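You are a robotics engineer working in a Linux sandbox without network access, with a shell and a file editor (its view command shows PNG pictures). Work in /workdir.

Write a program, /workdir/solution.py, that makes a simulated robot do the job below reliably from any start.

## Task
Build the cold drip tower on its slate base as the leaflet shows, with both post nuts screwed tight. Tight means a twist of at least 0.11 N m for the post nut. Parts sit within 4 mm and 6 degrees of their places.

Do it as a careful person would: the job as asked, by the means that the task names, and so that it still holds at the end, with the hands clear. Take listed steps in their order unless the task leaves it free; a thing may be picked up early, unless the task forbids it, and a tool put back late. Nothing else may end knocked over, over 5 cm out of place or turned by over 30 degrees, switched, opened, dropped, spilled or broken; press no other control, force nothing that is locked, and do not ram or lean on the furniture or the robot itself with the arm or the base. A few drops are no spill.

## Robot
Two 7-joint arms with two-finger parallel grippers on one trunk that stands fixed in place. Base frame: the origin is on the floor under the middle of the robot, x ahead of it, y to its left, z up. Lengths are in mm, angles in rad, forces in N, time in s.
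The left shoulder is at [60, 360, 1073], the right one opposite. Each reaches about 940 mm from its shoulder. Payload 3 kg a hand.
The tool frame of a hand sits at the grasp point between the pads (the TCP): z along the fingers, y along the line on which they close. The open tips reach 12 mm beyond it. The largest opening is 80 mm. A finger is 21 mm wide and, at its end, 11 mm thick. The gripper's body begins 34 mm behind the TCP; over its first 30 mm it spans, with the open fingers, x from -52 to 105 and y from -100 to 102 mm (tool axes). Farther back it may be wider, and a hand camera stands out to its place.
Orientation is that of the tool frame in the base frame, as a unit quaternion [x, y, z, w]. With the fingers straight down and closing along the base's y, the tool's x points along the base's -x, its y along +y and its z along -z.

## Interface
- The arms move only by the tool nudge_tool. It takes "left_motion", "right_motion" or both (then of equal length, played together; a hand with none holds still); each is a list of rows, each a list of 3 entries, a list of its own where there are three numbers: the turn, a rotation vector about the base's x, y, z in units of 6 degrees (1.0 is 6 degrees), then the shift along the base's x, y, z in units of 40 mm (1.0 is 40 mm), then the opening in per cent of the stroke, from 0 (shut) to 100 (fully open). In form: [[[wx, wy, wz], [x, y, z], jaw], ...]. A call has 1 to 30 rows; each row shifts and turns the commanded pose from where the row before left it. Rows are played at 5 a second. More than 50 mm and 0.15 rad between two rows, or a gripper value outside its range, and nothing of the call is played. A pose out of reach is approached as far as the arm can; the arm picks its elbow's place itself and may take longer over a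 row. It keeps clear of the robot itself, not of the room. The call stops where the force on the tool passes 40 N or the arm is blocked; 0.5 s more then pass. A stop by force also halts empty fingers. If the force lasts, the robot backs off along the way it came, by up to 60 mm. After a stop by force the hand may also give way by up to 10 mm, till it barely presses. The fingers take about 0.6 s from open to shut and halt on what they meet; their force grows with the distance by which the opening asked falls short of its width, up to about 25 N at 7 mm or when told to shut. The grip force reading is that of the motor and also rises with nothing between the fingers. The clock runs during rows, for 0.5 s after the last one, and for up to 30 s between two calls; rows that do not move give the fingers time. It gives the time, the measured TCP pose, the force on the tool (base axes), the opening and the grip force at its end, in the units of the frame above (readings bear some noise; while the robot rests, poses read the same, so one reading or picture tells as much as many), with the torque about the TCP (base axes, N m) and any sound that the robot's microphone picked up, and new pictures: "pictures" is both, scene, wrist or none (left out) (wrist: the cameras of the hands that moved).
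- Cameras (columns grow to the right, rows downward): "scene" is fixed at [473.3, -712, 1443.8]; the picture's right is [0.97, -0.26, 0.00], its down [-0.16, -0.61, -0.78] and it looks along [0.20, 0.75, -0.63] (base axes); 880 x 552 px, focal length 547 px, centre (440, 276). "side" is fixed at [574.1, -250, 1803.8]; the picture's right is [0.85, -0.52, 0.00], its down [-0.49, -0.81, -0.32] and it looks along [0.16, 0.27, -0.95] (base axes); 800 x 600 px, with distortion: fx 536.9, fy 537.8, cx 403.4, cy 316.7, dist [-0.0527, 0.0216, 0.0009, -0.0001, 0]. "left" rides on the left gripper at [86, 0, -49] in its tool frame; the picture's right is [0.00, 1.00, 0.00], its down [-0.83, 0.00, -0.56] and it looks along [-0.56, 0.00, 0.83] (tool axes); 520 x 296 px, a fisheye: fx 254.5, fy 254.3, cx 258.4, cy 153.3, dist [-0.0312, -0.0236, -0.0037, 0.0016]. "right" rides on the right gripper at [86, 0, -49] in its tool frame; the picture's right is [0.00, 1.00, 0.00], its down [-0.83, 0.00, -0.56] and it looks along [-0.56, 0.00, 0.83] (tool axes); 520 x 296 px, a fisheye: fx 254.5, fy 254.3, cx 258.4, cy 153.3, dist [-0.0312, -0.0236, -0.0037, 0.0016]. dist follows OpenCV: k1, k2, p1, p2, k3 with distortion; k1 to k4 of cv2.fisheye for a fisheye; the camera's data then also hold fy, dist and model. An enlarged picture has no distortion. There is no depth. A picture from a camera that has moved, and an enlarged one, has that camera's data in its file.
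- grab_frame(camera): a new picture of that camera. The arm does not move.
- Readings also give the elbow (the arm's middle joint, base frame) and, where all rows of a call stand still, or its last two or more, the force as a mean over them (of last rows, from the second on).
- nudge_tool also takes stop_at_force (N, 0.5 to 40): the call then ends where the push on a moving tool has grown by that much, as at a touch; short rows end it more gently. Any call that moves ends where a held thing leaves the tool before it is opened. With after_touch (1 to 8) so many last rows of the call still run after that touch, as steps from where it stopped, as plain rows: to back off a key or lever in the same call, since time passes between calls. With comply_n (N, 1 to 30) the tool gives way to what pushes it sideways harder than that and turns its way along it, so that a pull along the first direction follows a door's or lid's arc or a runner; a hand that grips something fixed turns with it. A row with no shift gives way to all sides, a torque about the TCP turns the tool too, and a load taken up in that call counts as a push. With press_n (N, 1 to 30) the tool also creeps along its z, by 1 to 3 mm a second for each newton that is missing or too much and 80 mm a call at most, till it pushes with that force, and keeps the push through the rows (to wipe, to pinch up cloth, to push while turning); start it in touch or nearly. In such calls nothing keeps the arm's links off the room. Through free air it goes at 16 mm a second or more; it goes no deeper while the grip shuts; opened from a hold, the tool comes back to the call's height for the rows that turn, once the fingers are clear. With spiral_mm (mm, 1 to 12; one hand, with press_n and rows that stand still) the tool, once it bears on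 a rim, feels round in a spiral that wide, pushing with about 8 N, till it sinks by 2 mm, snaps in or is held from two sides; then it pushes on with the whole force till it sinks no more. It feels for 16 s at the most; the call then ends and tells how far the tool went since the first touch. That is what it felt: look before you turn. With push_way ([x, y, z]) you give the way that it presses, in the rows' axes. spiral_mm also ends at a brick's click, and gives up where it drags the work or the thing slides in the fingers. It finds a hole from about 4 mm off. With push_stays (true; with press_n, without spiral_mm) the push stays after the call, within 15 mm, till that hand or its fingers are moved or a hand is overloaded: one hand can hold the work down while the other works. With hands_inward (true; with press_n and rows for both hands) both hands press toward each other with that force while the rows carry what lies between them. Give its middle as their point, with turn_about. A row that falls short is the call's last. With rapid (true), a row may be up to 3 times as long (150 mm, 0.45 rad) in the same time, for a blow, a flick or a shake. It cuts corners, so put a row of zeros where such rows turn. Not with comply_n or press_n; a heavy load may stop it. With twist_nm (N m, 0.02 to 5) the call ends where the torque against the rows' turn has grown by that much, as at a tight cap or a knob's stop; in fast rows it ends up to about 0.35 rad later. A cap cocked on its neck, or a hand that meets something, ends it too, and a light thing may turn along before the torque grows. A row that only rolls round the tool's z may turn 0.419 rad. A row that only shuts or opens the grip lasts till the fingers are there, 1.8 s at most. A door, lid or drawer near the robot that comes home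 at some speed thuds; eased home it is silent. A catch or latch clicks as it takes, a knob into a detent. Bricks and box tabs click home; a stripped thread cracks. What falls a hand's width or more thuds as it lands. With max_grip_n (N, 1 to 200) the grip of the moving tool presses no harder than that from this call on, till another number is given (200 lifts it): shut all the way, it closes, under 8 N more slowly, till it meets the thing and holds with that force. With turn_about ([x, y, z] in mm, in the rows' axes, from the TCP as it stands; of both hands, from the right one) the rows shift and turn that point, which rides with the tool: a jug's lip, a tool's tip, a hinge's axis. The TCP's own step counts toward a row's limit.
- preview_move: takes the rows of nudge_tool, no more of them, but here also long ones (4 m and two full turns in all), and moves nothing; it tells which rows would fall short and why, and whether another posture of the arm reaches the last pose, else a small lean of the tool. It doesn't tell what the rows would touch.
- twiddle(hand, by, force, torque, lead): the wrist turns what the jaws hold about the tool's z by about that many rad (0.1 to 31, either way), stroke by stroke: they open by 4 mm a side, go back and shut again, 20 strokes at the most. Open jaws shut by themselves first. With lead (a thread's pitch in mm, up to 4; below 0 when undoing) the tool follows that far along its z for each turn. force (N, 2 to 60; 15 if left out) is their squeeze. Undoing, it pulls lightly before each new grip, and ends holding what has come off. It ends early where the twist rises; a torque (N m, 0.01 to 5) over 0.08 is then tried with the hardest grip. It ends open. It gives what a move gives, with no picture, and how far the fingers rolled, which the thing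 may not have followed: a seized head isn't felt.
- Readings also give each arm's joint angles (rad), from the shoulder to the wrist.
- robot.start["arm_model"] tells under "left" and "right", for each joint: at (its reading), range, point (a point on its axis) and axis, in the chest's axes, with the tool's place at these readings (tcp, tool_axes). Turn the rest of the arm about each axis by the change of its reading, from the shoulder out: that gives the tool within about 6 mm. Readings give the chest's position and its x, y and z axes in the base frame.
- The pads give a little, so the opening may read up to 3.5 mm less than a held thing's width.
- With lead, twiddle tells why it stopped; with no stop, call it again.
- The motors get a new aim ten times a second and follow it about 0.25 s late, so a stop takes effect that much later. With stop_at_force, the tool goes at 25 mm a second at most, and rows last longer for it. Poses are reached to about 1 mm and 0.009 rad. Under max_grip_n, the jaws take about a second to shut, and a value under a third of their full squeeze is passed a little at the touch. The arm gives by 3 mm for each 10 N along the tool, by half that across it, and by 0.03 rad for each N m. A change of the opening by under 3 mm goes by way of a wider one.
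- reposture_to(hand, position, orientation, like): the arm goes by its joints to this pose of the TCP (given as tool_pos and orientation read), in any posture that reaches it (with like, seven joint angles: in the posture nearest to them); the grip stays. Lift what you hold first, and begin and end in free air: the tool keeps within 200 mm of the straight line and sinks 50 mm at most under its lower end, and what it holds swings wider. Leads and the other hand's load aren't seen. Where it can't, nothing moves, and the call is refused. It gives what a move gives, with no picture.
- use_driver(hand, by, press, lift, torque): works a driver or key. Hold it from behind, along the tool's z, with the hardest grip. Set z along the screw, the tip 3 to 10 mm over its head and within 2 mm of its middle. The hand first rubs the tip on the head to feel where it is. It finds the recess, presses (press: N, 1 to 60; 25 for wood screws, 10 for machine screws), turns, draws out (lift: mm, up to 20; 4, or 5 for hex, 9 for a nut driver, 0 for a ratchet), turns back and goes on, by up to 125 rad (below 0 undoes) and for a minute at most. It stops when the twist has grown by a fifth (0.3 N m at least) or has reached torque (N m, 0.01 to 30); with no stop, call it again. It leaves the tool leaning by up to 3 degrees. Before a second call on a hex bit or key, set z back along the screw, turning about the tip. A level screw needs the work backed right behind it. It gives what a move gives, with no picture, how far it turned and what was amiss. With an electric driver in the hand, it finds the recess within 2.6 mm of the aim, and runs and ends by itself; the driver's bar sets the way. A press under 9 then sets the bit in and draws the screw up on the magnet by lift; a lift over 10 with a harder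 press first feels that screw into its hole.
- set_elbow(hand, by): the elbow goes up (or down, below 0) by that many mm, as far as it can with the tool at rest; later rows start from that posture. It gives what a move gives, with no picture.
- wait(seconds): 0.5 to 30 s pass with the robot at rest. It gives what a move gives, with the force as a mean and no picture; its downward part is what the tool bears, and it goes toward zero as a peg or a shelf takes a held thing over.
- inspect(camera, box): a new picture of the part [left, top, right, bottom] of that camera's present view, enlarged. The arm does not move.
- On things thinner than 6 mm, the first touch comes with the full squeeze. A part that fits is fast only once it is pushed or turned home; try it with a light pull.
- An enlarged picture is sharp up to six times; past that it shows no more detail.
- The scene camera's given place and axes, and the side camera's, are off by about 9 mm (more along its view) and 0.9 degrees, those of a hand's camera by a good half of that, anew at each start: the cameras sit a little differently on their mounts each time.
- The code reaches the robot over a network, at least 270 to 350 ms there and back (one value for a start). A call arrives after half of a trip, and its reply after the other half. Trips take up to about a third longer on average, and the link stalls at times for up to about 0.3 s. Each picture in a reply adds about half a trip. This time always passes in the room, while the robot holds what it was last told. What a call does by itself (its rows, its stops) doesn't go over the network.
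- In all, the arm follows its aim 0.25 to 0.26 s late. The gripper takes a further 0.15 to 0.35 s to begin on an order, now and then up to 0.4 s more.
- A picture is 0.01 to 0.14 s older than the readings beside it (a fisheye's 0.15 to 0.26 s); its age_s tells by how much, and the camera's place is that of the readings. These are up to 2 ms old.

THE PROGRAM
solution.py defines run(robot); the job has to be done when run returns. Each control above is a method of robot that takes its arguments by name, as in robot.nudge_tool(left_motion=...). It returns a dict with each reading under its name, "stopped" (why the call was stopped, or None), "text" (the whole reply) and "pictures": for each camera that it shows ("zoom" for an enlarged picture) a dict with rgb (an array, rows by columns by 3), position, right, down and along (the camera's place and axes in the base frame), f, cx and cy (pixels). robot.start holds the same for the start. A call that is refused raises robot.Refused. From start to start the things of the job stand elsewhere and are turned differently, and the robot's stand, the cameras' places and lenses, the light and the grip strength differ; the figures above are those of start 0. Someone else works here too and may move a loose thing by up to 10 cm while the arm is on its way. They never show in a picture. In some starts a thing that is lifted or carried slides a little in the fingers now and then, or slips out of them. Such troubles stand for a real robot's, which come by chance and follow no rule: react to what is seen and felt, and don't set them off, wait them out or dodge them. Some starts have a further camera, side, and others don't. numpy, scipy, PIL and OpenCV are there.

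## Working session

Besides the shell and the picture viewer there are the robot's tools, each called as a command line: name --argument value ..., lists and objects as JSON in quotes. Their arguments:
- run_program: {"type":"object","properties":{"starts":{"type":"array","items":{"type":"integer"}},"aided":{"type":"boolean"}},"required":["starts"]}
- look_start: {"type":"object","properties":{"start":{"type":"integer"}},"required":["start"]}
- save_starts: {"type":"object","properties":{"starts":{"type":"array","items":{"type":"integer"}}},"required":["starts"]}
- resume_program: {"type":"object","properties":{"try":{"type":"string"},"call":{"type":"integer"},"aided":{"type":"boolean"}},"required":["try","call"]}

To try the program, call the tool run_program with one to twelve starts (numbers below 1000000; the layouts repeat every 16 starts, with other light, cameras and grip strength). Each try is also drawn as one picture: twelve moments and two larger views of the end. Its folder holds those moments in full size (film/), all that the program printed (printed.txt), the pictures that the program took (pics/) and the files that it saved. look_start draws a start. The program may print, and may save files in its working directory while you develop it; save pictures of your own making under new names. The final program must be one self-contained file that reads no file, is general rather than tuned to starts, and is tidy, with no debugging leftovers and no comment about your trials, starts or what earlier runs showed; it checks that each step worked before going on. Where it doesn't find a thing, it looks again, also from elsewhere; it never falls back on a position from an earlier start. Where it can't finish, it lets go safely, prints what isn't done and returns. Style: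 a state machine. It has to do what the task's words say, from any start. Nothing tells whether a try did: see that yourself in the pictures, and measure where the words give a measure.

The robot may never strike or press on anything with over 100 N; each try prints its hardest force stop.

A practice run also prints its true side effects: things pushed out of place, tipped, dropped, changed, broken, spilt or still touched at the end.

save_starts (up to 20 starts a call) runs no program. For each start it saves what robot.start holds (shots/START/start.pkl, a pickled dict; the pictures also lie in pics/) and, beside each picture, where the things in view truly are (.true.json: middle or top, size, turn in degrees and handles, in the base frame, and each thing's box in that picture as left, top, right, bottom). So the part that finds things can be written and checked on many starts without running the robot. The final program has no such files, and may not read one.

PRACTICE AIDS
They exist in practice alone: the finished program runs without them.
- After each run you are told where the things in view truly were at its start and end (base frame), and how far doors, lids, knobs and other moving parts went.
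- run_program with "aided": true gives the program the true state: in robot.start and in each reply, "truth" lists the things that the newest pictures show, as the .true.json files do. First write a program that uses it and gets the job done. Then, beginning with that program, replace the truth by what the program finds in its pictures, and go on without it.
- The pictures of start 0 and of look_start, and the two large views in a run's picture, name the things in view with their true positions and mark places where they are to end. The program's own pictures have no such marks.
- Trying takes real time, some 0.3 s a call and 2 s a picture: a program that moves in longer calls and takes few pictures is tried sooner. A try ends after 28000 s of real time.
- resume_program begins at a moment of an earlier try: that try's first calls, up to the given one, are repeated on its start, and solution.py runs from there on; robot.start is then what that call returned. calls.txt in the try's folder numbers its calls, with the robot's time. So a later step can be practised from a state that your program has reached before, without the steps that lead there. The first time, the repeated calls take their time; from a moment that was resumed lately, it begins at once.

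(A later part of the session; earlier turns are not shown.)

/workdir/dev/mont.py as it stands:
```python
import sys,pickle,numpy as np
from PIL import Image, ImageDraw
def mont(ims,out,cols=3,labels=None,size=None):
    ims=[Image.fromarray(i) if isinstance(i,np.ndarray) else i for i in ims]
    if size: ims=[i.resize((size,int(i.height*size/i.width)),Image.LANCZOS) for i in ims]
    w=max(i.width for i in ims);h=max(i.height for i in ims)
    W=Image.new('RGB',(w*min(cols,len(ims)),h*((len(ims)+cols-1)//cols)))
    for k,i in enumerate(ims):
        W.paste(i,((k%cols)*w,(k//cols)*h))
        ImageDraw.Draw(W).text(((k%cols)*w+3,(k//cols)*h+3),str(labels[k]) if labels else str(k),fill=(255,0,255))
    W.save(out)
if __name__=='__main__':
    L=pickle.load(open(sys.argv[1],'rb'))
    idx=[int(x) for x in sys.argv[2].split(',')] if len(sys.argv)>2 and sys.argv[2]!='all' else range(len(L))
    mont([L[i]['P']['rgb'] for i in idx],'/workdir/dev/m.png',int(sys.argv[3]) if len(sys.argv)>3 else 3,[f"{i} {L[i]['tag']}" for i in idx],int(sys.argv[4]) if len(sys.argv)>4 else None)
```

```bash
cd /workdir && cat src/50_room.py src/60_arm.py
```

```text
# ----------------------------------------------------------------------------- room and routes

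TABLE_HEIGHT = 748.0
MAT_MIDDLE, MAT_HALF, MAT_THICKNESS = np.array([71.0, 0]), np.array([210.0, 380]), 8.0
AMPLE = 40.0
TRAVEL_GAP = 22.0
STATE_SCALE = np.array([1, 1, 1, 200, 200, 200.0])


def tool_poses(states):
    """Poses of a hand from its states: x, y, z, yaw, roll and tilt (camera upward is above 0)."""
    rotation = Rotation.from_euler("ZXY", states[..., 3:].reshape(-1, 3)).as_matrix() @ DOWNWARD
    return frame(states[..., :3], rotation.reshape(states.shape[:-1] + (3, 3)))


def hand_balls(gap):
    """Spheres (x, y, z, radius) that fill a hand in its tool frame; the finger tips come first."""
    fingers = [[x, s * (gap / 2 + out), z, r] for xs, out, z, r in
               (((-4, 4), 6, 5.5, 6.5), ((-4, 4), 6.5, -4, 6.5), ((0,), 10, -15, 10.5), ((0,), 13, -28, 13))
               for x in xs for s in (-1, 1)]
    return np.vstack([
        fingers, grid([0], steps(84, 14), [-57], [20.5]), grid([0], steps(72, 24), [-84, -100], [31]),
        grid([-41], [-7, 7], [-59, -77], [13]), [[90, 0, -70, 24], [65, 0, -83, 13], [45, 0, -91, 13]],
        grid([0], [0], [-140, -175, -207, -242], [49]), grid([0], [-68, -36, 36, 68], [-140], [34])])


class Limb:
    """The build of one arm: what it reaches, and where its links then are."""

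    UPPER, FORE, WRIST, HAND, DROP = 326.6, 392.8, 88.0, 207.0, 12.1 * DEG
    ROLL_MIDDLE, ROLL_RANGE = -0.785, 2.86

    def __init__(self, shoulder):
        self.shoulder = shoulder
        self.side = np.sign(shoulder[1])

    def state(self, poses):
        """The states of tool poses, with the yaw counted the way that the wrist can wind."""
        angles = Rotation.from_matrix(poses[..., :3, :3].reshape(-1, 3, 3) @ DOWNWARD).as_euler("ZXY")
        angles, out = angles.reshape(poses.shape[:-2] + (3,)), spot(poses) - self.shoulder
        middle = np.arctan2(out[..., 1], out[..., 0]) + self.side * self.ROLL_MIDDLE
        angles[..., 0] = middle + wrap(angles[..., 0] - middle)
        return np.concatenate([spot(poses), angles], axis=-1)

    def posture(self, poses):
        """For each tool pose: the leeway of the joints (about mm), and spheres along the forearm."""
        axis, hub = poses[:, :3, 2], spot(poses, -self.HAND)
        back = unit(across(self.shoulder + 300 * UP - hub, axis))
        for _ in range(5):
            wrist = hub + self.WRIST * back
            span, way = norm(wrist - self.shoulder), unit(wrist - self.shoulder)
            up = unit(across(UP, way))
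            along = np.minimum((span ** 2 + self.UPPER ** 2 - self.FORE ** 2) / (2 * span), self.UPPER)
            elbow = self.shoulder + along[:, None] * way
            elbow += np.sqrt(np.maximum(self.UPPER ** 2 - along ** 2, 0))[:, None] * up
            line = unit(wrist - elbow)
            top = unit(across(up, line))
            forearm = line * np.cos(self.DROP) - top * np.sin(self.DROP)
            back = -unit(across(forearm, axis))
        bend = np.arccos(np.clip(dot(forearm, axis), -1, 1))
        twist = np.arccos(np.clip(-dot(unit(across(axis, forearm)), unit(across(top, forearm))), -1, 1))
        roll = np.arctan2(dot(np.cross(back, poses[:, :3, 0]), axis), dot(back, poses[:, :3, 0]))
        leeway = np.min([self.UPPER + self.FORE - 2 - span, span - 300, 200 * (bend - 0.25),
                         200 * (2.0 - twist), 200 * (2.6 - bend),
                         200 * (self.ROLL_RANGE - 0.12 - np.abs(wrap(-self.side * roll - self.ROLL_MIDDLE)))],
                        axis=0)
        inward = -self.side * unit(np.cross(forearm, axis))
        centres = [wrist - s * forearm + k * inward for s, k in
                   ((0, 0), (55, 0), (110, 0), (165, 0), (220, 0), (280, 0), (0, 78), (55, 78), (110, 70))]
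        return leeway, np.stack(centres + [(hub + wrist) / 2], axis=1)


class Room:
    """The table with its things, the leaflet behind them and the wall shelf above."""

    def __init__(self):
        self.things = []
        self.base = None

    @property
    def floor(self):
        return TABLE_HEIGHT if self.base is None else spot(self.base.pose)[2]

    def without(self, *things):
        return [thing for thing in self.things if thing not in things]

    def beyond_mat(self, points):
        """How far each point lies outside the mat, seen from above; below 0 inside."""
        if self.base is None:
            return np.full(points.shape[:-1], -AMPLE)
        return (np.abs(points[..., :2] - spot(self.base.pose)[:2] - MAT_MIDDLE) - MAT_HALF).max(axis=-1)

    def level(self, points):
        """The height of the mat or the table under each point."""
        return self.floor - MAT_THICKNESS * (self.beyond_mat(points) > 0)

    def ground(self, points):
        """The distance of each point from the mat and the table."""
        up, out = points[..., 2] - self.floor, self.beyond_mat(points) - 1
        return np.minimum(up + MAT_THICKNESS, np.where(out > 0, np.hypot(out, np.maximum(up, 0)), up))

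    def places(self, step, border=28):
        """Points all over the mat and the strip of table round it."""
        return spot(self.base.pose)[:2] + MAT_MIDDLE + grid(*[steps(half + border, step) for half in MAT_HALF])

    def walls(self, points):
        if self.base is None:
            return np.full(points.shape[:-1], AMPLE * 10)
        out, up = points[..., 0] - spot(self.base.pose)[0], points[..., 2] - self.floor
        before, below = 150 - out, 515 - up
        shelf = np.hypot(np.maximum(before, 0), np.maximum(below, 0)) + np.minimum(np.maximum(before, below), 0)
        return np.minimum(shelf, 0.93 * (290 + 0.4 * up - out))

    def gaps(self, centres, radii, things):
        """The gap between each of many spheres and the nearest of some things, up to AMPLE."""
        least, radii = np.full(centres.shape[:-1], AMPLE), np.broadcast_to(radii, centres.shape[:-1])
        low = (centres - radii[..., None]).reshape(-1, 3).min(axis=0)
        high = (centres + radii[..., None]).reshape(-1, 3).max(axis=0)
        for thing in things:
            middle, reach = thing.middle, np.hypot(thing.shape.radius, thing.shape.height / 2) + AMPLE
            if np.all((middle > low - reach) & (middle < high + reach)):
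                apart = centres - middle
                near = np.einsum("...i,...i", apart, apart) < (radii + reach) ** 2
                least[near] = np.minimum(least[near], thing.distance(centres[near]) - radii[near])
        return least

    def clearance(self, limb, poses, gap, things, load=None):
        """For each tool pose, the least gap of arm, hand and load, and the leeway of the joints."""
        leeway, links = limb.posture(poses)
        clear, some = np.full(len(poses), -AMPLE), leeway > 0
        if some.any():
            balls = hand_balls(gap) if load is None else np.vstack([hand_balls(gap), load])
            centres = np.concatenate([apply(poses[some], balls[:, :3]), links[some]], axis=1)
            radii = np.concatenate([balls[:, 3], np.full(links.shape[1], 62.0)])
            over_floor = self.ground(centres) - radii
            over_floor[:, :12] = np.where(over_floor[:, :12] > 0.5, AMPLE, -1)
            other_arm = limb.side * centres[..., 1] + 330 - radii
            clear[some] = np.min([self.gaps(centres, radii, things), self.walls(centres) - radii,
                                  over_floor, other_arm], axis=(0, 2))
        return clear, leeway

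    def route(self, limb, start, goal, gap, things, load=None):
        """States that lead from start to goal clear of everything, by preference high up; or None."""
        end_gaps, end_leeway = self.clearance(limb, tool_poses(np.array([start, goal])), gap, things, load)
        if end_leeway[1] <= 0 or end_gaps[1] < 0:
            return None

        def free(states):
            clear, leeway = self.clearance(limb, tool_poses(states), gap, things, load)
            away = norm((states[:, None] - [start, goal]) * STATE_SCALE)
            wanted = np.minimum(TRAVEL_GAP, (end_gaps - 1.5 + 0.12 * away).min(axis=1))
            return ((clear >= wanted) & (leeway > 0)) | (away[:, 0] < 12)

        for count in (60, 300, 900):
            nodes = self._waypoints(limb, start, goal, count)
            nodes = np.vstack([start, goal, nodes[free(nodes)][:count // 5 + 30]])
            apart = nodes[:, None] - nodes
            low = np.clip((self.floor + 210 - nodes[:, 2]) / 120, 0, 1)
            cost = norm(apart * STATE_SCALE) + 1.5 * norm(apart[..., :2]) * (low[:, None] + low) + 50
            known = set()
            for _ in range(count * 2):
                total, before = dijkstra(cost, indices=0, return_predecessors=True)
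                if np.isinf(total[1]):
                    break
                chain = [1]
                while chain[0]:
                    chain.insert(0, before[chain[0]])
                for a, b in zip(chain, chain[1:]):
                    if (a, b) not in known:
                        samples = int(norm(apart[a, b] * STATE_SCALE) / 9) + 2
                        if not free(np.linspace(nodes[a], nodes[b], samples)).all():
                            cost[a, b] = cost[b, a] = 0
                            break
                        known.add((a, b))
                else:
                    return nodes[chain]
        return None

    def _waypoints(self, limb, start, goal, count):
        ends = np.array([start, goal])
        heights = [start[2], goal[2]] + list(self.floor + np.array([170, 215, 280, 350, 420]))
        plain = [[*place[:2], z, *way[3:]] for z in heights for place in ends for way in ends]
        chance = np.random.default_rng(count)
        mixed = start + (goal - start) * np.clip(chance.uniform(-0.4, 1.4, (count, 6)), 0, 1)
        mixed[:, :3] += chance.uniform([-170, -130, -20], [30, 130, 240], (count, 3))
        mixed[:, 3] += chance.normal(0, 0.5, count) * (np.arange(count) % 3 == 0)
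        return np.vstack([plain, mixed])


# ----------------------------------------------------------------------------------------- arms

FULL_OPENING = 80.0


class Trouble(Exception):
    """Something did not go as meant."""


class Arm:
    """One arm with its hand, its camera and what it holds."""

    def __init__(self, robot, name, room):
        self.robot, self.name, self.room = robot, name, room
        start = robot.start
        self.limb = Limb(np.add(start["chest position"], start["arm_model"][name]["point"][0]))
        self.held = self.grip = None
        self.read(start)
        self.aim, self.opening = self.tool, FULL_OPENING
        self.lens = start["pictures"][name]
        self.eye = inverse(self.tool) @ camera_pose(self.lens)
        self.mount = np.eye(4)
        self.rest = tool_poses(np.array([400, 480 * self.limb.side, 1080, 0, 0, 0]))

    def read(self, reply):
        rotation = Rotation.from_quat(reply[self.name + "_orientation"]).as_matrix()
        self.tool = frame(reply[self.name + "_tool_pos"], rotation)
        self.gap = reply[self.name + "_finger_gap"]
        self.force = np.array(reply[self.name + "_wrist_force"])
        if self.held:
            self.held.pose = self.tool @ self.grip

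    def hold(self, thing):
        """Notes that a thing, at its present pose, is in the fingers."""
        self.held, self.grip = thing, inverse(self.tool) @ thing.pose

    @property
    def load(self):
        if self.held:
            balls = self.held.shape.balls
            return np.column_stack([apply(self.grip, balls[:, :3]), balls[:, 3]])
        return None

    def clearance(self, poses, without=()):
        things = self.room.without(self.held, *without)
        return self.room.clearance(self.limb, poses, max(self.gap, self.opening), things, self.load)

    def play(self, poses, **options):
        """Moves the hand through poses, one to a row; returns the last reply."""
        for first in range(0, len(poses), 30):
            rows = []
            for pose in poses[first:first + 30]:
                spin = turn_vector(pose[:3, :3] @ self.aim[:3, :3].T) / (6 * DEG)
                shift = (spot(pose) - spot(self.aim)) / 40
                rows.append([spin.tolist(), shift.tolist(), 100 * self.opening / FULL_OPENING])
                self.aim = pose
            reply = self.robot.nudge_tool(**{self.name + "_motion": rows}, **options)
            self.read(reply)
            if reply["stopped"] or "press_n" in options or norm(spot(self.tool) - spot(self.aim)) > 12:
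                self.aim = self.tool
                break
        return reply

    def glide(self, states, last=3.0):
        """Moves from the present aim through states, slowing at each; the last row is that long."""
        rows = []
        for k, (a, b) in enumerate(zip(states, states[1:])):
            length = max(norm(b[:3] - a[:3]), 270 * norm(b[3:] - a[3:]))
            ending = last if k == len(states) - 2 else 5.0
            count = int(np.ceil(max(1, length * np.pi / 2 / 38, np.pi / 2 * np.sqrt(length / ending))))
            rows += [a + (b - a) * (1 - np.cos(np.pi * (n + 1) / count)) / 2 for n in range(count)]
        goal = tool_poses(states[-1])
        stopped = self.play(tool_poses(np.array(rows)))["stopped"]
        if stopped or norm(spot(self.tool) - spot(goal)) > 12:
            raise Trouble(f"the {self.name} arm was held up: {stopped or 'it fell short'}")

    def go(self, pose, last=3.0):
        """Moves straight to a pose."""
        self.glide(self.limb.state(np.array([self.aim, pose])), last)

    def route(self, pose):
        start, goal = self.limb.state(np.array([self.aim, pose]))
        gap = max(self.gap, self.opening)
        return self.room.route(self.limb, start, goal, gap, self.room.without(self.held), self.load)

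    def travel(self, pose, last=3.0):
        """Moves to a pose round whatever is in the way."""
        states = self.route(pose)
        if states is None:
            raise Trouble(f"the {self.name} arm finds no clear way")
        self.glide(states, last)

    def feel(self, shift, force, step=2.0):
        """Moves by a shift in short rows until the hand meets that force; tells whether it did."""
        count = int(np.ceil(norm(shift) / step))
        poses = shifted(self.aim, np.outer(np.arange(1, count + 1) / count, shift))
        return bool(self.play(poses, stop_at_force=force)["stopped"])

    def set_jaws(self, opening):
        self.opening = min(opening, FULL_OPENING)
        self.play(np.array([self.aim]))

    def look(self, points):
        """An enlarged picture that takes in some points."""
        local = apply(inverse(self.tool @ self.eye @ self.mount), points)
        slant = np.minimum(np.arctan2(norm(local[:, :2]), local[:, 2]), 1.2)
        spread = slant * np.polyval([*self.lens["dist"][::-1], 1], slant ** 2)
        pixels = unit(local[:, :2]) * spread[:, None] * self.lens["f"] + [self.lens["cx"], self.lens["cy"]]
        size = np.array(self.lens["rgb"].shape[1::-1])
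        low, high = np.clip(pixels.min(axis=0), 0, size - 40), np.clip(pixels.max(axis=0), 40, size)
        return self.look_at_box([*low, *np.maximum(high, low + 40)])

    def look_at_box(self, box):
        """An enlarged picture of a box of pixels; it is taken anew while the hand still settles."""
        for _ in range(4):
            picture = self.robot.inspect(camera=self.name, box=[int(edge) for edge in box])["pictures"]["zoom"]
            before, self.tool = self.tool, camera_pose(picture) @ inverse(self.eye)
            drift = inverse(before) @ self.tool
            if norm(spot(drift)) < 1.6 and norm(turn_vector(drift[:3, :3])) < 0.23 * DEG:
                break
        if self.held:
            self.held.pose = self.tool @ self.grip
        return View(picture, self.mount, self.tool, self.gap)

    def look_at(self, *things, border=6.0):
        """An enlarged picture of some things."""
        return self.look(np.vstack([apply(thing.pose, thing.shape.hull(border)) for thing in things]))

    def viewpoints(self, point, distance, yaws, tilts):
        """Tool poses from which the camera has a point in the part of its view clear of the fingers."""
        poses = tool_poses(grid([0], [0], [0], yaws, [0], tilts))
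        sight = apply(self.eye, distance * np.array([[0, -np.sin(9 * DEG), np.cos(9 * DEG)]]))
        return shifted(poses, point - apply(poses, sight)[:, 0])
```

```bash
cd /workdir && cat src/70_plan.py dev/hooks.py dev/e2.py dev/build.py dev/vis.py
```

```text
# ---------------------------------------------------------------------------------------- plans

@dataclass(frozen=True)
class Step:
    """One part of the leaflet: where its foot goes on the base, and how deep it enters its seat.

    supports are the earlier steps that form the seat; none means the base.
    """
    kind: str
    along: float
    height: float
    entry: float
    supports: tuple = ()


LEAFLET = [
    Step("carafe", 0, 30, 6), Step("dark post", POST_X, 7, 23), Step("dark post", -POST_X, 7, 23),
    Step("funnel", 0, 101, 7, (0,)),
    Step("shelf", 0, 150, 23, (1, 2)),
    Step("glass", 0, 140, 20, (4,)),
    Step("pale post", POST_X, 160, 13, (1,)), Step("pale post", -POST_X, 160, 13, (2,)),
    Step("basket", 0, 172, 38, (5,)),
    Step("spreader", 0, 213, 7, (8,)),
    Step("shelf", 0, 280, 22, (6, 7)), Step("nut", POST_X, 290, 12, (6,)), Step("nut", -POST_X, 290, 12, (7,)),
    Step("tank", 0, 270, 20, (10,)),
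    Step("lid", 0, 353, 7, (13,)), Step("needle", 0, 295, 76, (14,)),
]

# For each kind: how low the finger tips reach on it, its width there, and how far it is lifted.
HOLDS = {
    "carafe": (54, 58, 35), "dark post": (125, 22, 45), "funnel": (8.5, 58, 35), "shelf": (0.5, 56, 35),
    "glass": (46, 50, 45), "pale post": (102, 22, 35), "basket": (39.5, 52, 35), "spreader": (11.5, 14, 35),
    "nut": (4, 26.6, 35), "tank": (66, 58, 45), "lid": (8.5, 58, 35), "needle": (89, 17.4, 62),
}
STAND_OFF = 60.0
HOVER = 26.0


@dataclass
class Job:
    """A thing to be taken by an arm at a tool pose and put at a target; step is None for the table."""
    thing: Thing
    target: np.ndarray
    step: Step
    arm: Arm
    pick: np.ndarray
    cost: float


def opening_for(kind):
    return min(FULL_OPENING, HOLDS[kind][1] + 20)


def spins(kind):
    """The turns about its own axis that leave a kind the same."""
    angles = np.arange(0, 360, 180 if kind == "shelf" else 8) * DEG
    return frame(np.zeros(3), turn(np.outer(angles, UP)))


def grips(kind, straight):
    """Tool poses in a kind's own frame from which to take it, and what speaks against each."""
    tilts = [0] if straight else [0, -12, 12, -22, 22, -32, 32, -42, 42, -52, 52, 62, -75, 75, -90, 90]
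    tilt, short = grid(np.array(tilts) * DEG, [0] if straight else [0, 5, 22, 42] if kind == "shelf" else [0, 5]).T
    height = HOLDS[kind][0] + 12 * np.cos(tilt) + 10.5 * np.abs(np.sin(tilt))
    zero = np.zeros(len(tilt))
    states = np.column_stack([short * np.where(tilt < 0, -1, 1), zero, height, zero, zero, tilt])
    return tool_poses(states), 7 * tilt ** 2 + short / (12 if kind == "shelf" else 2.5)


def stance_costs(arm, thing, holds, things, rise):
    """For each of some holds and each spin: the tool's pose at a thing, and its cost or infinity."""
    room, opening = arm.room, opening_for(thing.kind)
    poses = (thing.pose @ spins(thing.kind) @ holds[:, None]).reshape(-1, 4, 4)
    clear, leeway = np.full(len(poses), AMPLE), np.full(len(poses), np.inf)
    alive = np.arange(len(poses))
    for up, back in ((0, 0), (1, 0), (0, 1), (0.5, 0), (0, 0.33), (0, 0.66)):
        moved = shifted(poses[alive], up * rise * UP - back * STAND_OFF * poses[alive, :3, 2])
        gaps, slack = room.clearance(arm.limb, moved, opening, things)
        if not up:
            balls = hand_balls(opening)
            own = thing.distance(apply(moved, balls[:, :3])) - balls[:, 3]
            gaps = np.where(own.min(axis=1) > 2, gaps, -1)
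        clear[alive], leeway[alive] = np.minimum(clear[alive], gaps), np.minimum(leeway[alive], slack)
        alive = alive[clear[alive] > 2.5]
        if not len(alive):
            break
    costs = np.full(len(poses), np.inf)
    costs[alive] = 40 / clear[alive] + 50 / (leeway[alive] + 8)
    costs[alive] += 0.25 * np.abs(arm.limb.state(poses[alive])[:, 3] + arm.limb.side * 0.8) if len(alive) else 0
    return poses.reshape(len(holds), -1, 4, 4), costs.reshape(len(holds), -1)


def plan(arms, thing, target, step, things):
    """The best way to take a thing and put it at a target (None: anywhere), or None."""
    holds, against = grips(thing.kind, straight=step is not None and step.kind == "nut")
    things = [other for other in things if other is not thing]
    best = None
    for some in np.array_split(np.argsort(against), -(-len(against) // 6)):
        for arm in arms:
            if best and best.cost < against[some].min() + 4:
                return best
            picks, costs = stance_costs(arm, thing, holds[some], things, HOLDS[thing.kind][2])
            total = against[some] + costs.min(axis=1)
            able = np.isfinite(total)
            if target is not None and able.any():
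                there, rise = Thing(thing.kind, target), HOVER + (step.entry if step else 0)
                total[able] += stance_costs(arm, there, holds[some][able], things, rise)[1].min(axis=1)
            k = total.argmin()
            if total[k] < (best.cost if best else np.inf):
                best = Job(thing, target, step, arm, picks[k, costs[k].argmin()], total[k])
    return best


def nominal(base, step):
    """The pose that the leaflet gives a part."""
    return base.pose @ frame([step.along, 0, step.height])
import pickle, time, os
np.set_printoptions(precision=1, suppress=True, linewidth=200)
LOG = []; TAG = {'tag': ''}
_look = Arm.look_at_box
def _logged(self, box):
    v = _look(self, box)
    LOG.append(dict(tag=TAG['tag'], arm=self.name, f=v.focal, c=v.centre + .5, stated=v.stated, mount=v.mount, tool=v.tool, gap=v.gap,
                    things=[(t.kind, t.pose.copy()) for t in self.room.things], held=self.room.things.index(self.held) if self.held else None,
                    png=cv2.imencode('.png', v.rgb)[1].tobytes()))
    v.index = len(LOG) - 1
    return v
Arm.look_at_box = _logged
def save_log():
    pickle.dump(LOG, open('log.pkl', 'wb'))
def run(robot):
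    try: main(robot)
    finally: save_log()
def main(robot):
    room=Room(); arms=[Arm(robot,n,room) for n in('left','right')]
    for a in arms: a.go(a.rest)
    views=[]; TAG['tag']='survey'
    for a in arms:
        for y in(440,260,80):
            a.go(tool_poses(np.array([600,a.limb.side*y-40,1050,0,0,0])))
            for x in(610,830):
                views.append(a.look(box_around(np.array([x,a.limb.side*y-40,770]),[120,150,0])))
        a.go(a.rest)
    t0=time.process_time()
    places=grid(np.arange(560,800,5),np.arange(-300,300,5))
    best=(0,None)
    for h in(90,):
        b=Thing('base',frame([0,0,748],turn(UP*h*DEG)))
        sc=sightings(views,b,places,6); k=sc.argmax()
        if sc[k]>best[0]: best=(sc[k],Thing('base',frame([*places[k],748],b.pose[:3,:3])))
    print('base',best[0],spot(best[1].pose),[round(sc[i],2) for i in peaks(places,sc,4)],time.process_time()-t0)
    base=room.base=best[1]; room.things.append(base)
    TAG['tag']='cal'; cal=[]
    top=spot(base.pose,30)
    for a in arms:
        s=-a.limb.side
        for yaw,tilt,d in((-65,0,240),(0,-18,260),(0,0,330),(80,0,240),(165,10,240),(165,34,240)):
            p=a.viewpoints(top,d,[s*yaw*DEG],[tilt*DEG])[0]
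            c,l=a.clearance(p[None]); 
            if c[0]<20: print('skip',a.name,yaw,tilt,spot(p),c,l); continue
            a.go(p); cal.append(a.look(box_around(top,[50,100,0])))
        a.go(a.rest)
    t0=time.process_time()
    share=calibrate(cal,base)
    print('cal',round(share,2),spot(base.pose).round(2).tolist(),round(heading(base.pose)/DEG,2),time.process_time()-t0)
    for a in arms: print(a.name,spot(a.mount),turn_vector(a.mount[:3,:3])/DEG,round(100/norm(a.mount[:3,0])-100,2))
    print('clock',robot.wait(seconds=.5)['clock'])
import sys,glob
src=''.join(open(f).read() for f in sorted(glob.glob('/workdir/src/*.py')))
for extra in sys.argv[1:]: src+='\n\n'+open(extra).read()
open('/workdir/solution.py','w').write(src); compile(src,'solution.py','exec'); print(len(src.splitlines()),'lines')
import glob,pickle,sys,time,json
for f in sorted(glob.glob('/workdir/src/*.py')): exec(compile(open(f).read(),f,'exec'))
sys.path.insert(0,'/workdir/dev')
from mont import mont
np.set_printoptions(precision=2,suppress=True,linewidth=170)
def mkview(l,mount=None):
    if 'png' in l:
        s=l['stated']; P=dict(rgb=cv2.imdecode(np.frombuffer(l['png'],np.uint8),1),f=l['f'],cx=l['c'][0],cy=l['c'][1],position=s[:3,3],right=s[:3,0],down=s[:3,1],along=s[:3,2])
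        return View(P,l['mount'] if mount is None else mount,l['tool'],l['gap'])
    h=l['tag'].split('@')[1]; st=l['st']
    tool=frame(st[h+'_tool_pos'],Rotation.from_quat(st[h+'_orientation']).as_matrix())
    return View(l['P'],np.eye(4) if mount is None else mount,tool,st[h+'_finger_gap'])
def draw(view,things,others=(),z=1,gamma=0.8,apart=5):
    im=cv2.resize((255*(view.rgb/255.)**gamma).astype(np.uint8),None,fx=z,fy=z,interpolation=cv2.INTER_CUBIC)
    for t in things:
        for u in outline(view,t,others,apart)[1]:
            u=np.round((u+0.5)*z-0.5).astype(int); im[u[1]:u[1]+(1 if z>1 else 2),u[0]:u[0]+2]=(0,255,0)
    return im
KIND={'dark post':'dark post','pale post':'pale post','tower shelf':'shelf','amber carafe':'carafe','carafe funnel':'funnel','brew glass':'glass','coffee basket':'basket','copper spreader':'spreader','blue water tank':'tank','tank lid':'lid','drip needle':'needle','post nut':'nut'}
Y0={0:10,1:60,2:-40,3:10,4:10,5:-40,6:-90,7:10,8:-140,9:-40,10:-40,11:-90,12:60,13:-40,14:10,15:-40}
def truth(s):
    T={}
    for f in glob.glob(f'/workdir/shots/{s%16}/pics/*.true.json'):
        d=json.load(open(f)); d=d.get('things',d) if isinstance(d,dict) else d
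        for t in d: T[(t['name'],tuple(t['centre']))]=t
    return [Thing(KIND[t['name']],frame([*t['centre'][:2],t['foot_top_z'][0]],turn(UP*np.pi/2))) for t in T.values()]
```

```bash
cd /workdir && cat dev/t_plan.py dev/t_find.py dev/t_cal.py dev/mont.py; ls runs; ls runs/003_start10; cat shots/0/pics/000_side.true.json | head -80
```

```text
exec(open('/workdir/dev/vis.py').read())
class Fake: pass
def world(s):
    r=Fake(); r.start=pickle.load(open(f'/workdir/shots/{s}/start.pkl','rb')); room=Room(); arms=[Arm(r,n,room) for n in('left','right')]
    room.base=Thing('base',frame([665,Y0[s],748],turn(UP*np.pi/2))); T=truth(s)
    for t in T:
        if s==7 and t.kind=='nut' and t.middle[1]>400: t.pose=resting('nut',turn(UP*np.pi/2)@turn([0,84*DEG,0]),np.array([605.,409]),740)
        if s==4 and t.kind=='basket': R=turn(UP*np.pi/2)@turn([0,22*DEG,0]); t.pose=frame(np.array([831,402,769])-24*R[:,2],R)
    room.things=[room.base]+T+[Thing('ring',frame([710,Y0[s]+d,748])) for d in(-165,165)]+[Thing(STANDS[t.kind],t.pose) for t in T if t.kind in('needle','dark post')]
    return room,arms,T
if __name__=='__main__':
  for s in map(int,sys.argv[1:]):
    room,arms,loose=world(s); out=[]; t0=time.time()
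    for st in LEAFLET:
        tg=nominal(room.base,st); C=[t for t in loose if t.kind==st.kind]
        J=[j for j in(plan(arms,t,tg,st,room.things) for t in C) if j]
        if J:
            j=min(J,key=lambda j:j.cost); t=j.thing; g=inverse(t.pose)@j.pick
            tl=np.degrees(np.arccos(min(1,-g[2,2])))*np.sign(g[2,0]); sh=norm(g[:2,3])
            out.append(f"{st.kind[:3]}{j.arm.name[0].upper()}{j.cost:.0f}"+(f"t{tl:.0f}" if abs(tl)>1 else '')+(f"s{sh:.0f}" if sh>1 else ''))
        else:
            t=C[0]; j=plan(arms,t,None,None,room.things); out.append(f"[{st.kind[:3]} {'stage%.0f'%j.cost if j else 'BLOCKED'}]")
        loose.remove(t); t.pose=tg
    print(s,' '.join(out),'%.0fs'%(time.time()-t0),flush=True)
exec(open('/workdir/dev/vis.py').read())
ORDER=['shelf']*2+['pale post']*2+['dark post']*2+['tank','spreader','carafe','lid','needle','basket','funnel','nut','nut','ring','ring','glass']
for s in map(int,sys.argv[1:]):
    L,bp=pickle.load(open(f'dev/surv{s}.pkl','rb')); room=Room(); room.base=Thing('base',bp); room.things=[room.base]
    V=[mkview(l) for l in L if l['tag']=='survey']; T=truth(s)+[Thing('ring',frame([710,Y0[s]+d,748])) for d in(-165,165)]
    out=[]; t0=time.time()
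    for kind in dict.fromkeys(ORDER):
        n=ORDER.count(kind); F=search(V,kind,room,room.places(4),room.things,count=n+2)
        err=[min(norm(f.middle-t.middle) for t in T if t.kind==kind) for f,c in F]
        room.things+=[f for (f,c),e in zip(F[:n],err) if e<8]
        wrong=[c for (f,c),e in zip(F,err) if e>=8]
        out.append(kind[:4]+' '+','.join(('%.0f'%(c*100))+('!' if e>=8 else '(%.0f)'%e if e>2.5 else '') for (f,c),e in zip(F[:n],err))+'/%.0f'%(100*max(wrong+[0])))
    print(s,' '.join(out),'%.0fs'%(time.time()-t0),flush=True)
exec(open('/workdir/dev/vis.py').read())
for s in map(int,sys.argv[1:]):
    f=glob.glob(f'runs/0[01][09]_start{s}')[0]+'/log.pkl'; L=pickle.load(open(f,'rb'))
    b=Thing('base',L[-1]['things'][0][1].copy())
    V=[mkview(l) for l in L]
    for m in V: m.mount[:]=np.eye(4)
    V=[v for v in V if v.inside(v.project(apply(b.pose,grid([-74,0,74],[0],[30]))),10).sum()>=2]
    t0=time.time(); sh=calibrate(V,b); t0=time.time()-t0
    R=[locate([v],b,[2,2,0,0,0,0],[2,2,2,0,0,.01]) for v in V]
    print(s,len(V),round(sh,2),spot(b.pose)-[665,Y0[s],748],round(heading(b.pose)/DEG,2),'worst',round(min(r[1] for r in R),2),np.abs([spot(r[0].pose)-spot(b.pose) for r in R]).max(0),[np.r_[spot(m),100/norm(m[:3,0])-100].round(1).tolist() for m in(L[0]['mount'],L[-1]['mount'])],round(t0,1))
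    pickle.dump((L,b.pose),open(f'dev/surv{s}.pkl','wb'))
import sys,pickle,numpy as np
from PIL import Image, ImageDraw
def mont(ims,out,cols=3,labels=None,size=None):
    ims=[Image.fromarray(i) if isinstance(i,np.ndarray) else i for i in ims]
    if size: ims=[i.resize((size,int(i.height*size/i.width)),Image.LANCZOS) for i in ims]
    w=max(i.width for i in ims);h=max(i.height for i in ims)
    W=Image.new('RGB',(w*min(cols,len(ims)),h*((len(ims)+cols-1)//cols)))
    for k,i in enumerate(ims):
        W.paste(i,((k%cols)*w,(k//cols)*h))
        ImageDraw.Draw(W).text(((k%cols)*w+3,(k//cols)*h+3),str(labels[k]) if labels else str(k),fill=(255,0,255))
    W.save(out)
if __name__=='__main__':
    L=pickle.load(open(sys.argv[1],'rb'))
    idx=[int(x) for x in sys.argv[2].split(',')] if len(sys.argv)>2 and sys.argv[2]!='all' else range(len(L))
    mont([L[i]['P']['rgb'] for i in idx],'/workdir/dev/m.png',int(sys.argv[3]) if len(sys.argv)>3 else 3,[f"{i} {L[i]['tag']}" for i in idx],int(sys.argv[4]) if len(sys.argv)>4 else None)
002_start0
003_start10
004_start0
005_start0
006_start0
007_start3
008_start19
008_start3
009_start0
009_start1
009_start2
009_start3
009_start4
009_start5
009_start6
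009_start7
010_start10
010_start11
010_start12
010_start13
010_start14
010_start15
010_start8
010_start9
calls.txt
film
film.png
leaf.png
pics
printed.txt
solution.py
{"time_s": 0.0, "things": [{"name": "dark post", "centre": [825.0, 335.0, 831.0], "size": [22.0, 22.0, 166.0], "yaw": -90.0, "tilt": 0, "foot_top_z": [748.0, 914.0], "box": [348, 160, 363, 203]}, {"name": "pale post", "centre": [745.0, 335.0, 819.0], "size": [22.0, 22.0, 142.0], "yaw": -90.0, "tilt": 0, "foot_top_z": [748.0, 890.0], "box": [315, 184, 334, 225]}, {"name": "tower shelf", "centre": [825.0, 135.0, 763.0], "size": [184.0, 56.0, 10.0], "yaw": -90.0, "tilt": 0, "foot_top_z": [758.0, 768.0], "box": [373, 231, 441, 313]}, {"name": "dark post", "centre": [825.0, -315.0, 831.0], "size": [22.0, 22.0, 166.0], "yaw": -90.0, "tilt": 0, "foot_top_z": [748.0, 914.0], "box": [525, 444, 554, 462]}, {"name": "pale post", "centre": [745.0, -315.0, 819.0], "size": [22.0, 22.0, 142.0], "yaw": -90.0, "tilt": 0, "foot_top_z": [748.0, 890.0], "box": [489, 471, 512, 486]}, {"name": "tower shelf", "centre": [825.0, -115.0, 763.0], "size": [184.0, 56.0, 10.0], "yaw": -90.0, "tilt": 0, "foot_top_z": [758.0, 768.0], "box": [435, 325, 510, 417]}, {"name": "amber carafe", "centre": [588.0, 195.0, 787.0], "size": [58.0, 58.0, 78.0], "yaw": 41.0, "tilt": 0, "foot_top_z": [748.0, 826.0], "box": [273, 278, 309, 318]}, {"name": "carafe funnel", "centre": [541.0, 32.0, 756.0], "size": [58.0, 58.0, 17.0], "yaw": 147.0, "tilt": 0, "foot_top_z": [748.0, 765.0], "box": [297, 367, 326, 396]}, {"name": "brew glass", "centre": [580.0, 347.0, 783.0], "size": [50.0, 49.0, 70.0], "yaw": -55.0, "tilt": 0, "foot_top_z": [748.0, 818.0], "box": [239, 226, 269, 258]}, {"name": "coffee basket", "centre": [689.0, 366.0, 772.0], "size": [52.0, 52.0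, 48.0], "yaw": 171.0, "tilt": 0, "foot_top_z": [748.0, 796.0], "box": [286, 201, 309, 229]}, {"name": "copper spreader", "centre": [665.0, -293.0, 759.0], "size": [52.0, 52.0, 22.0], "yaw": 70.0, "tilt": 0, "foot_top_z": [748.0, 770.0], "box": [440, 478, 468, 508]}, {"name": "blue water tank", "centre": [710.0, -155.0, 793.0], "size": [58.0, 57.0, 90.0], "yaw": -90.0, "tilt": 0, "foot_top_z": [748.0, 838.0], "box": [419, 395, 452, 431]}, {"name": "tank lid", "centre": [571.0, -304.0, 757.0], "size": [58.0, 58.0, 18.0], "yaw": 64.0, "tilt": 0, "foot_top_z": [748.0, 766.0], "box": [398, 510, 430, 544]}, {"name": "drip needle", "centre": [605.0, -231.0, 799.0], "size": [18.0, 18.0, 102.0], "yaw": -90.0, "tilt": 1, "foot_top_z": [748.0, 850.0], "box": [404, 474, 415, 485]}, {"name": "post nut", "centre": [870.0, 404.0, 750.0], "size": [27.0, 27.0, 20.0], "yaw": 98.0, "tilt": 0, "foot_top_z": [740.0, 760.0], "box": [360, 166, 367, 179]}, {"name": "post nut", "centre": [890.0, -345.0, 758.0], "size": [27.0, 27.0, 20.0], "yaw": 50.0, "tilt": 0, "foot_top_z": [748.0, 768.0], "box": [558, 445, 575, 460]}]}
```

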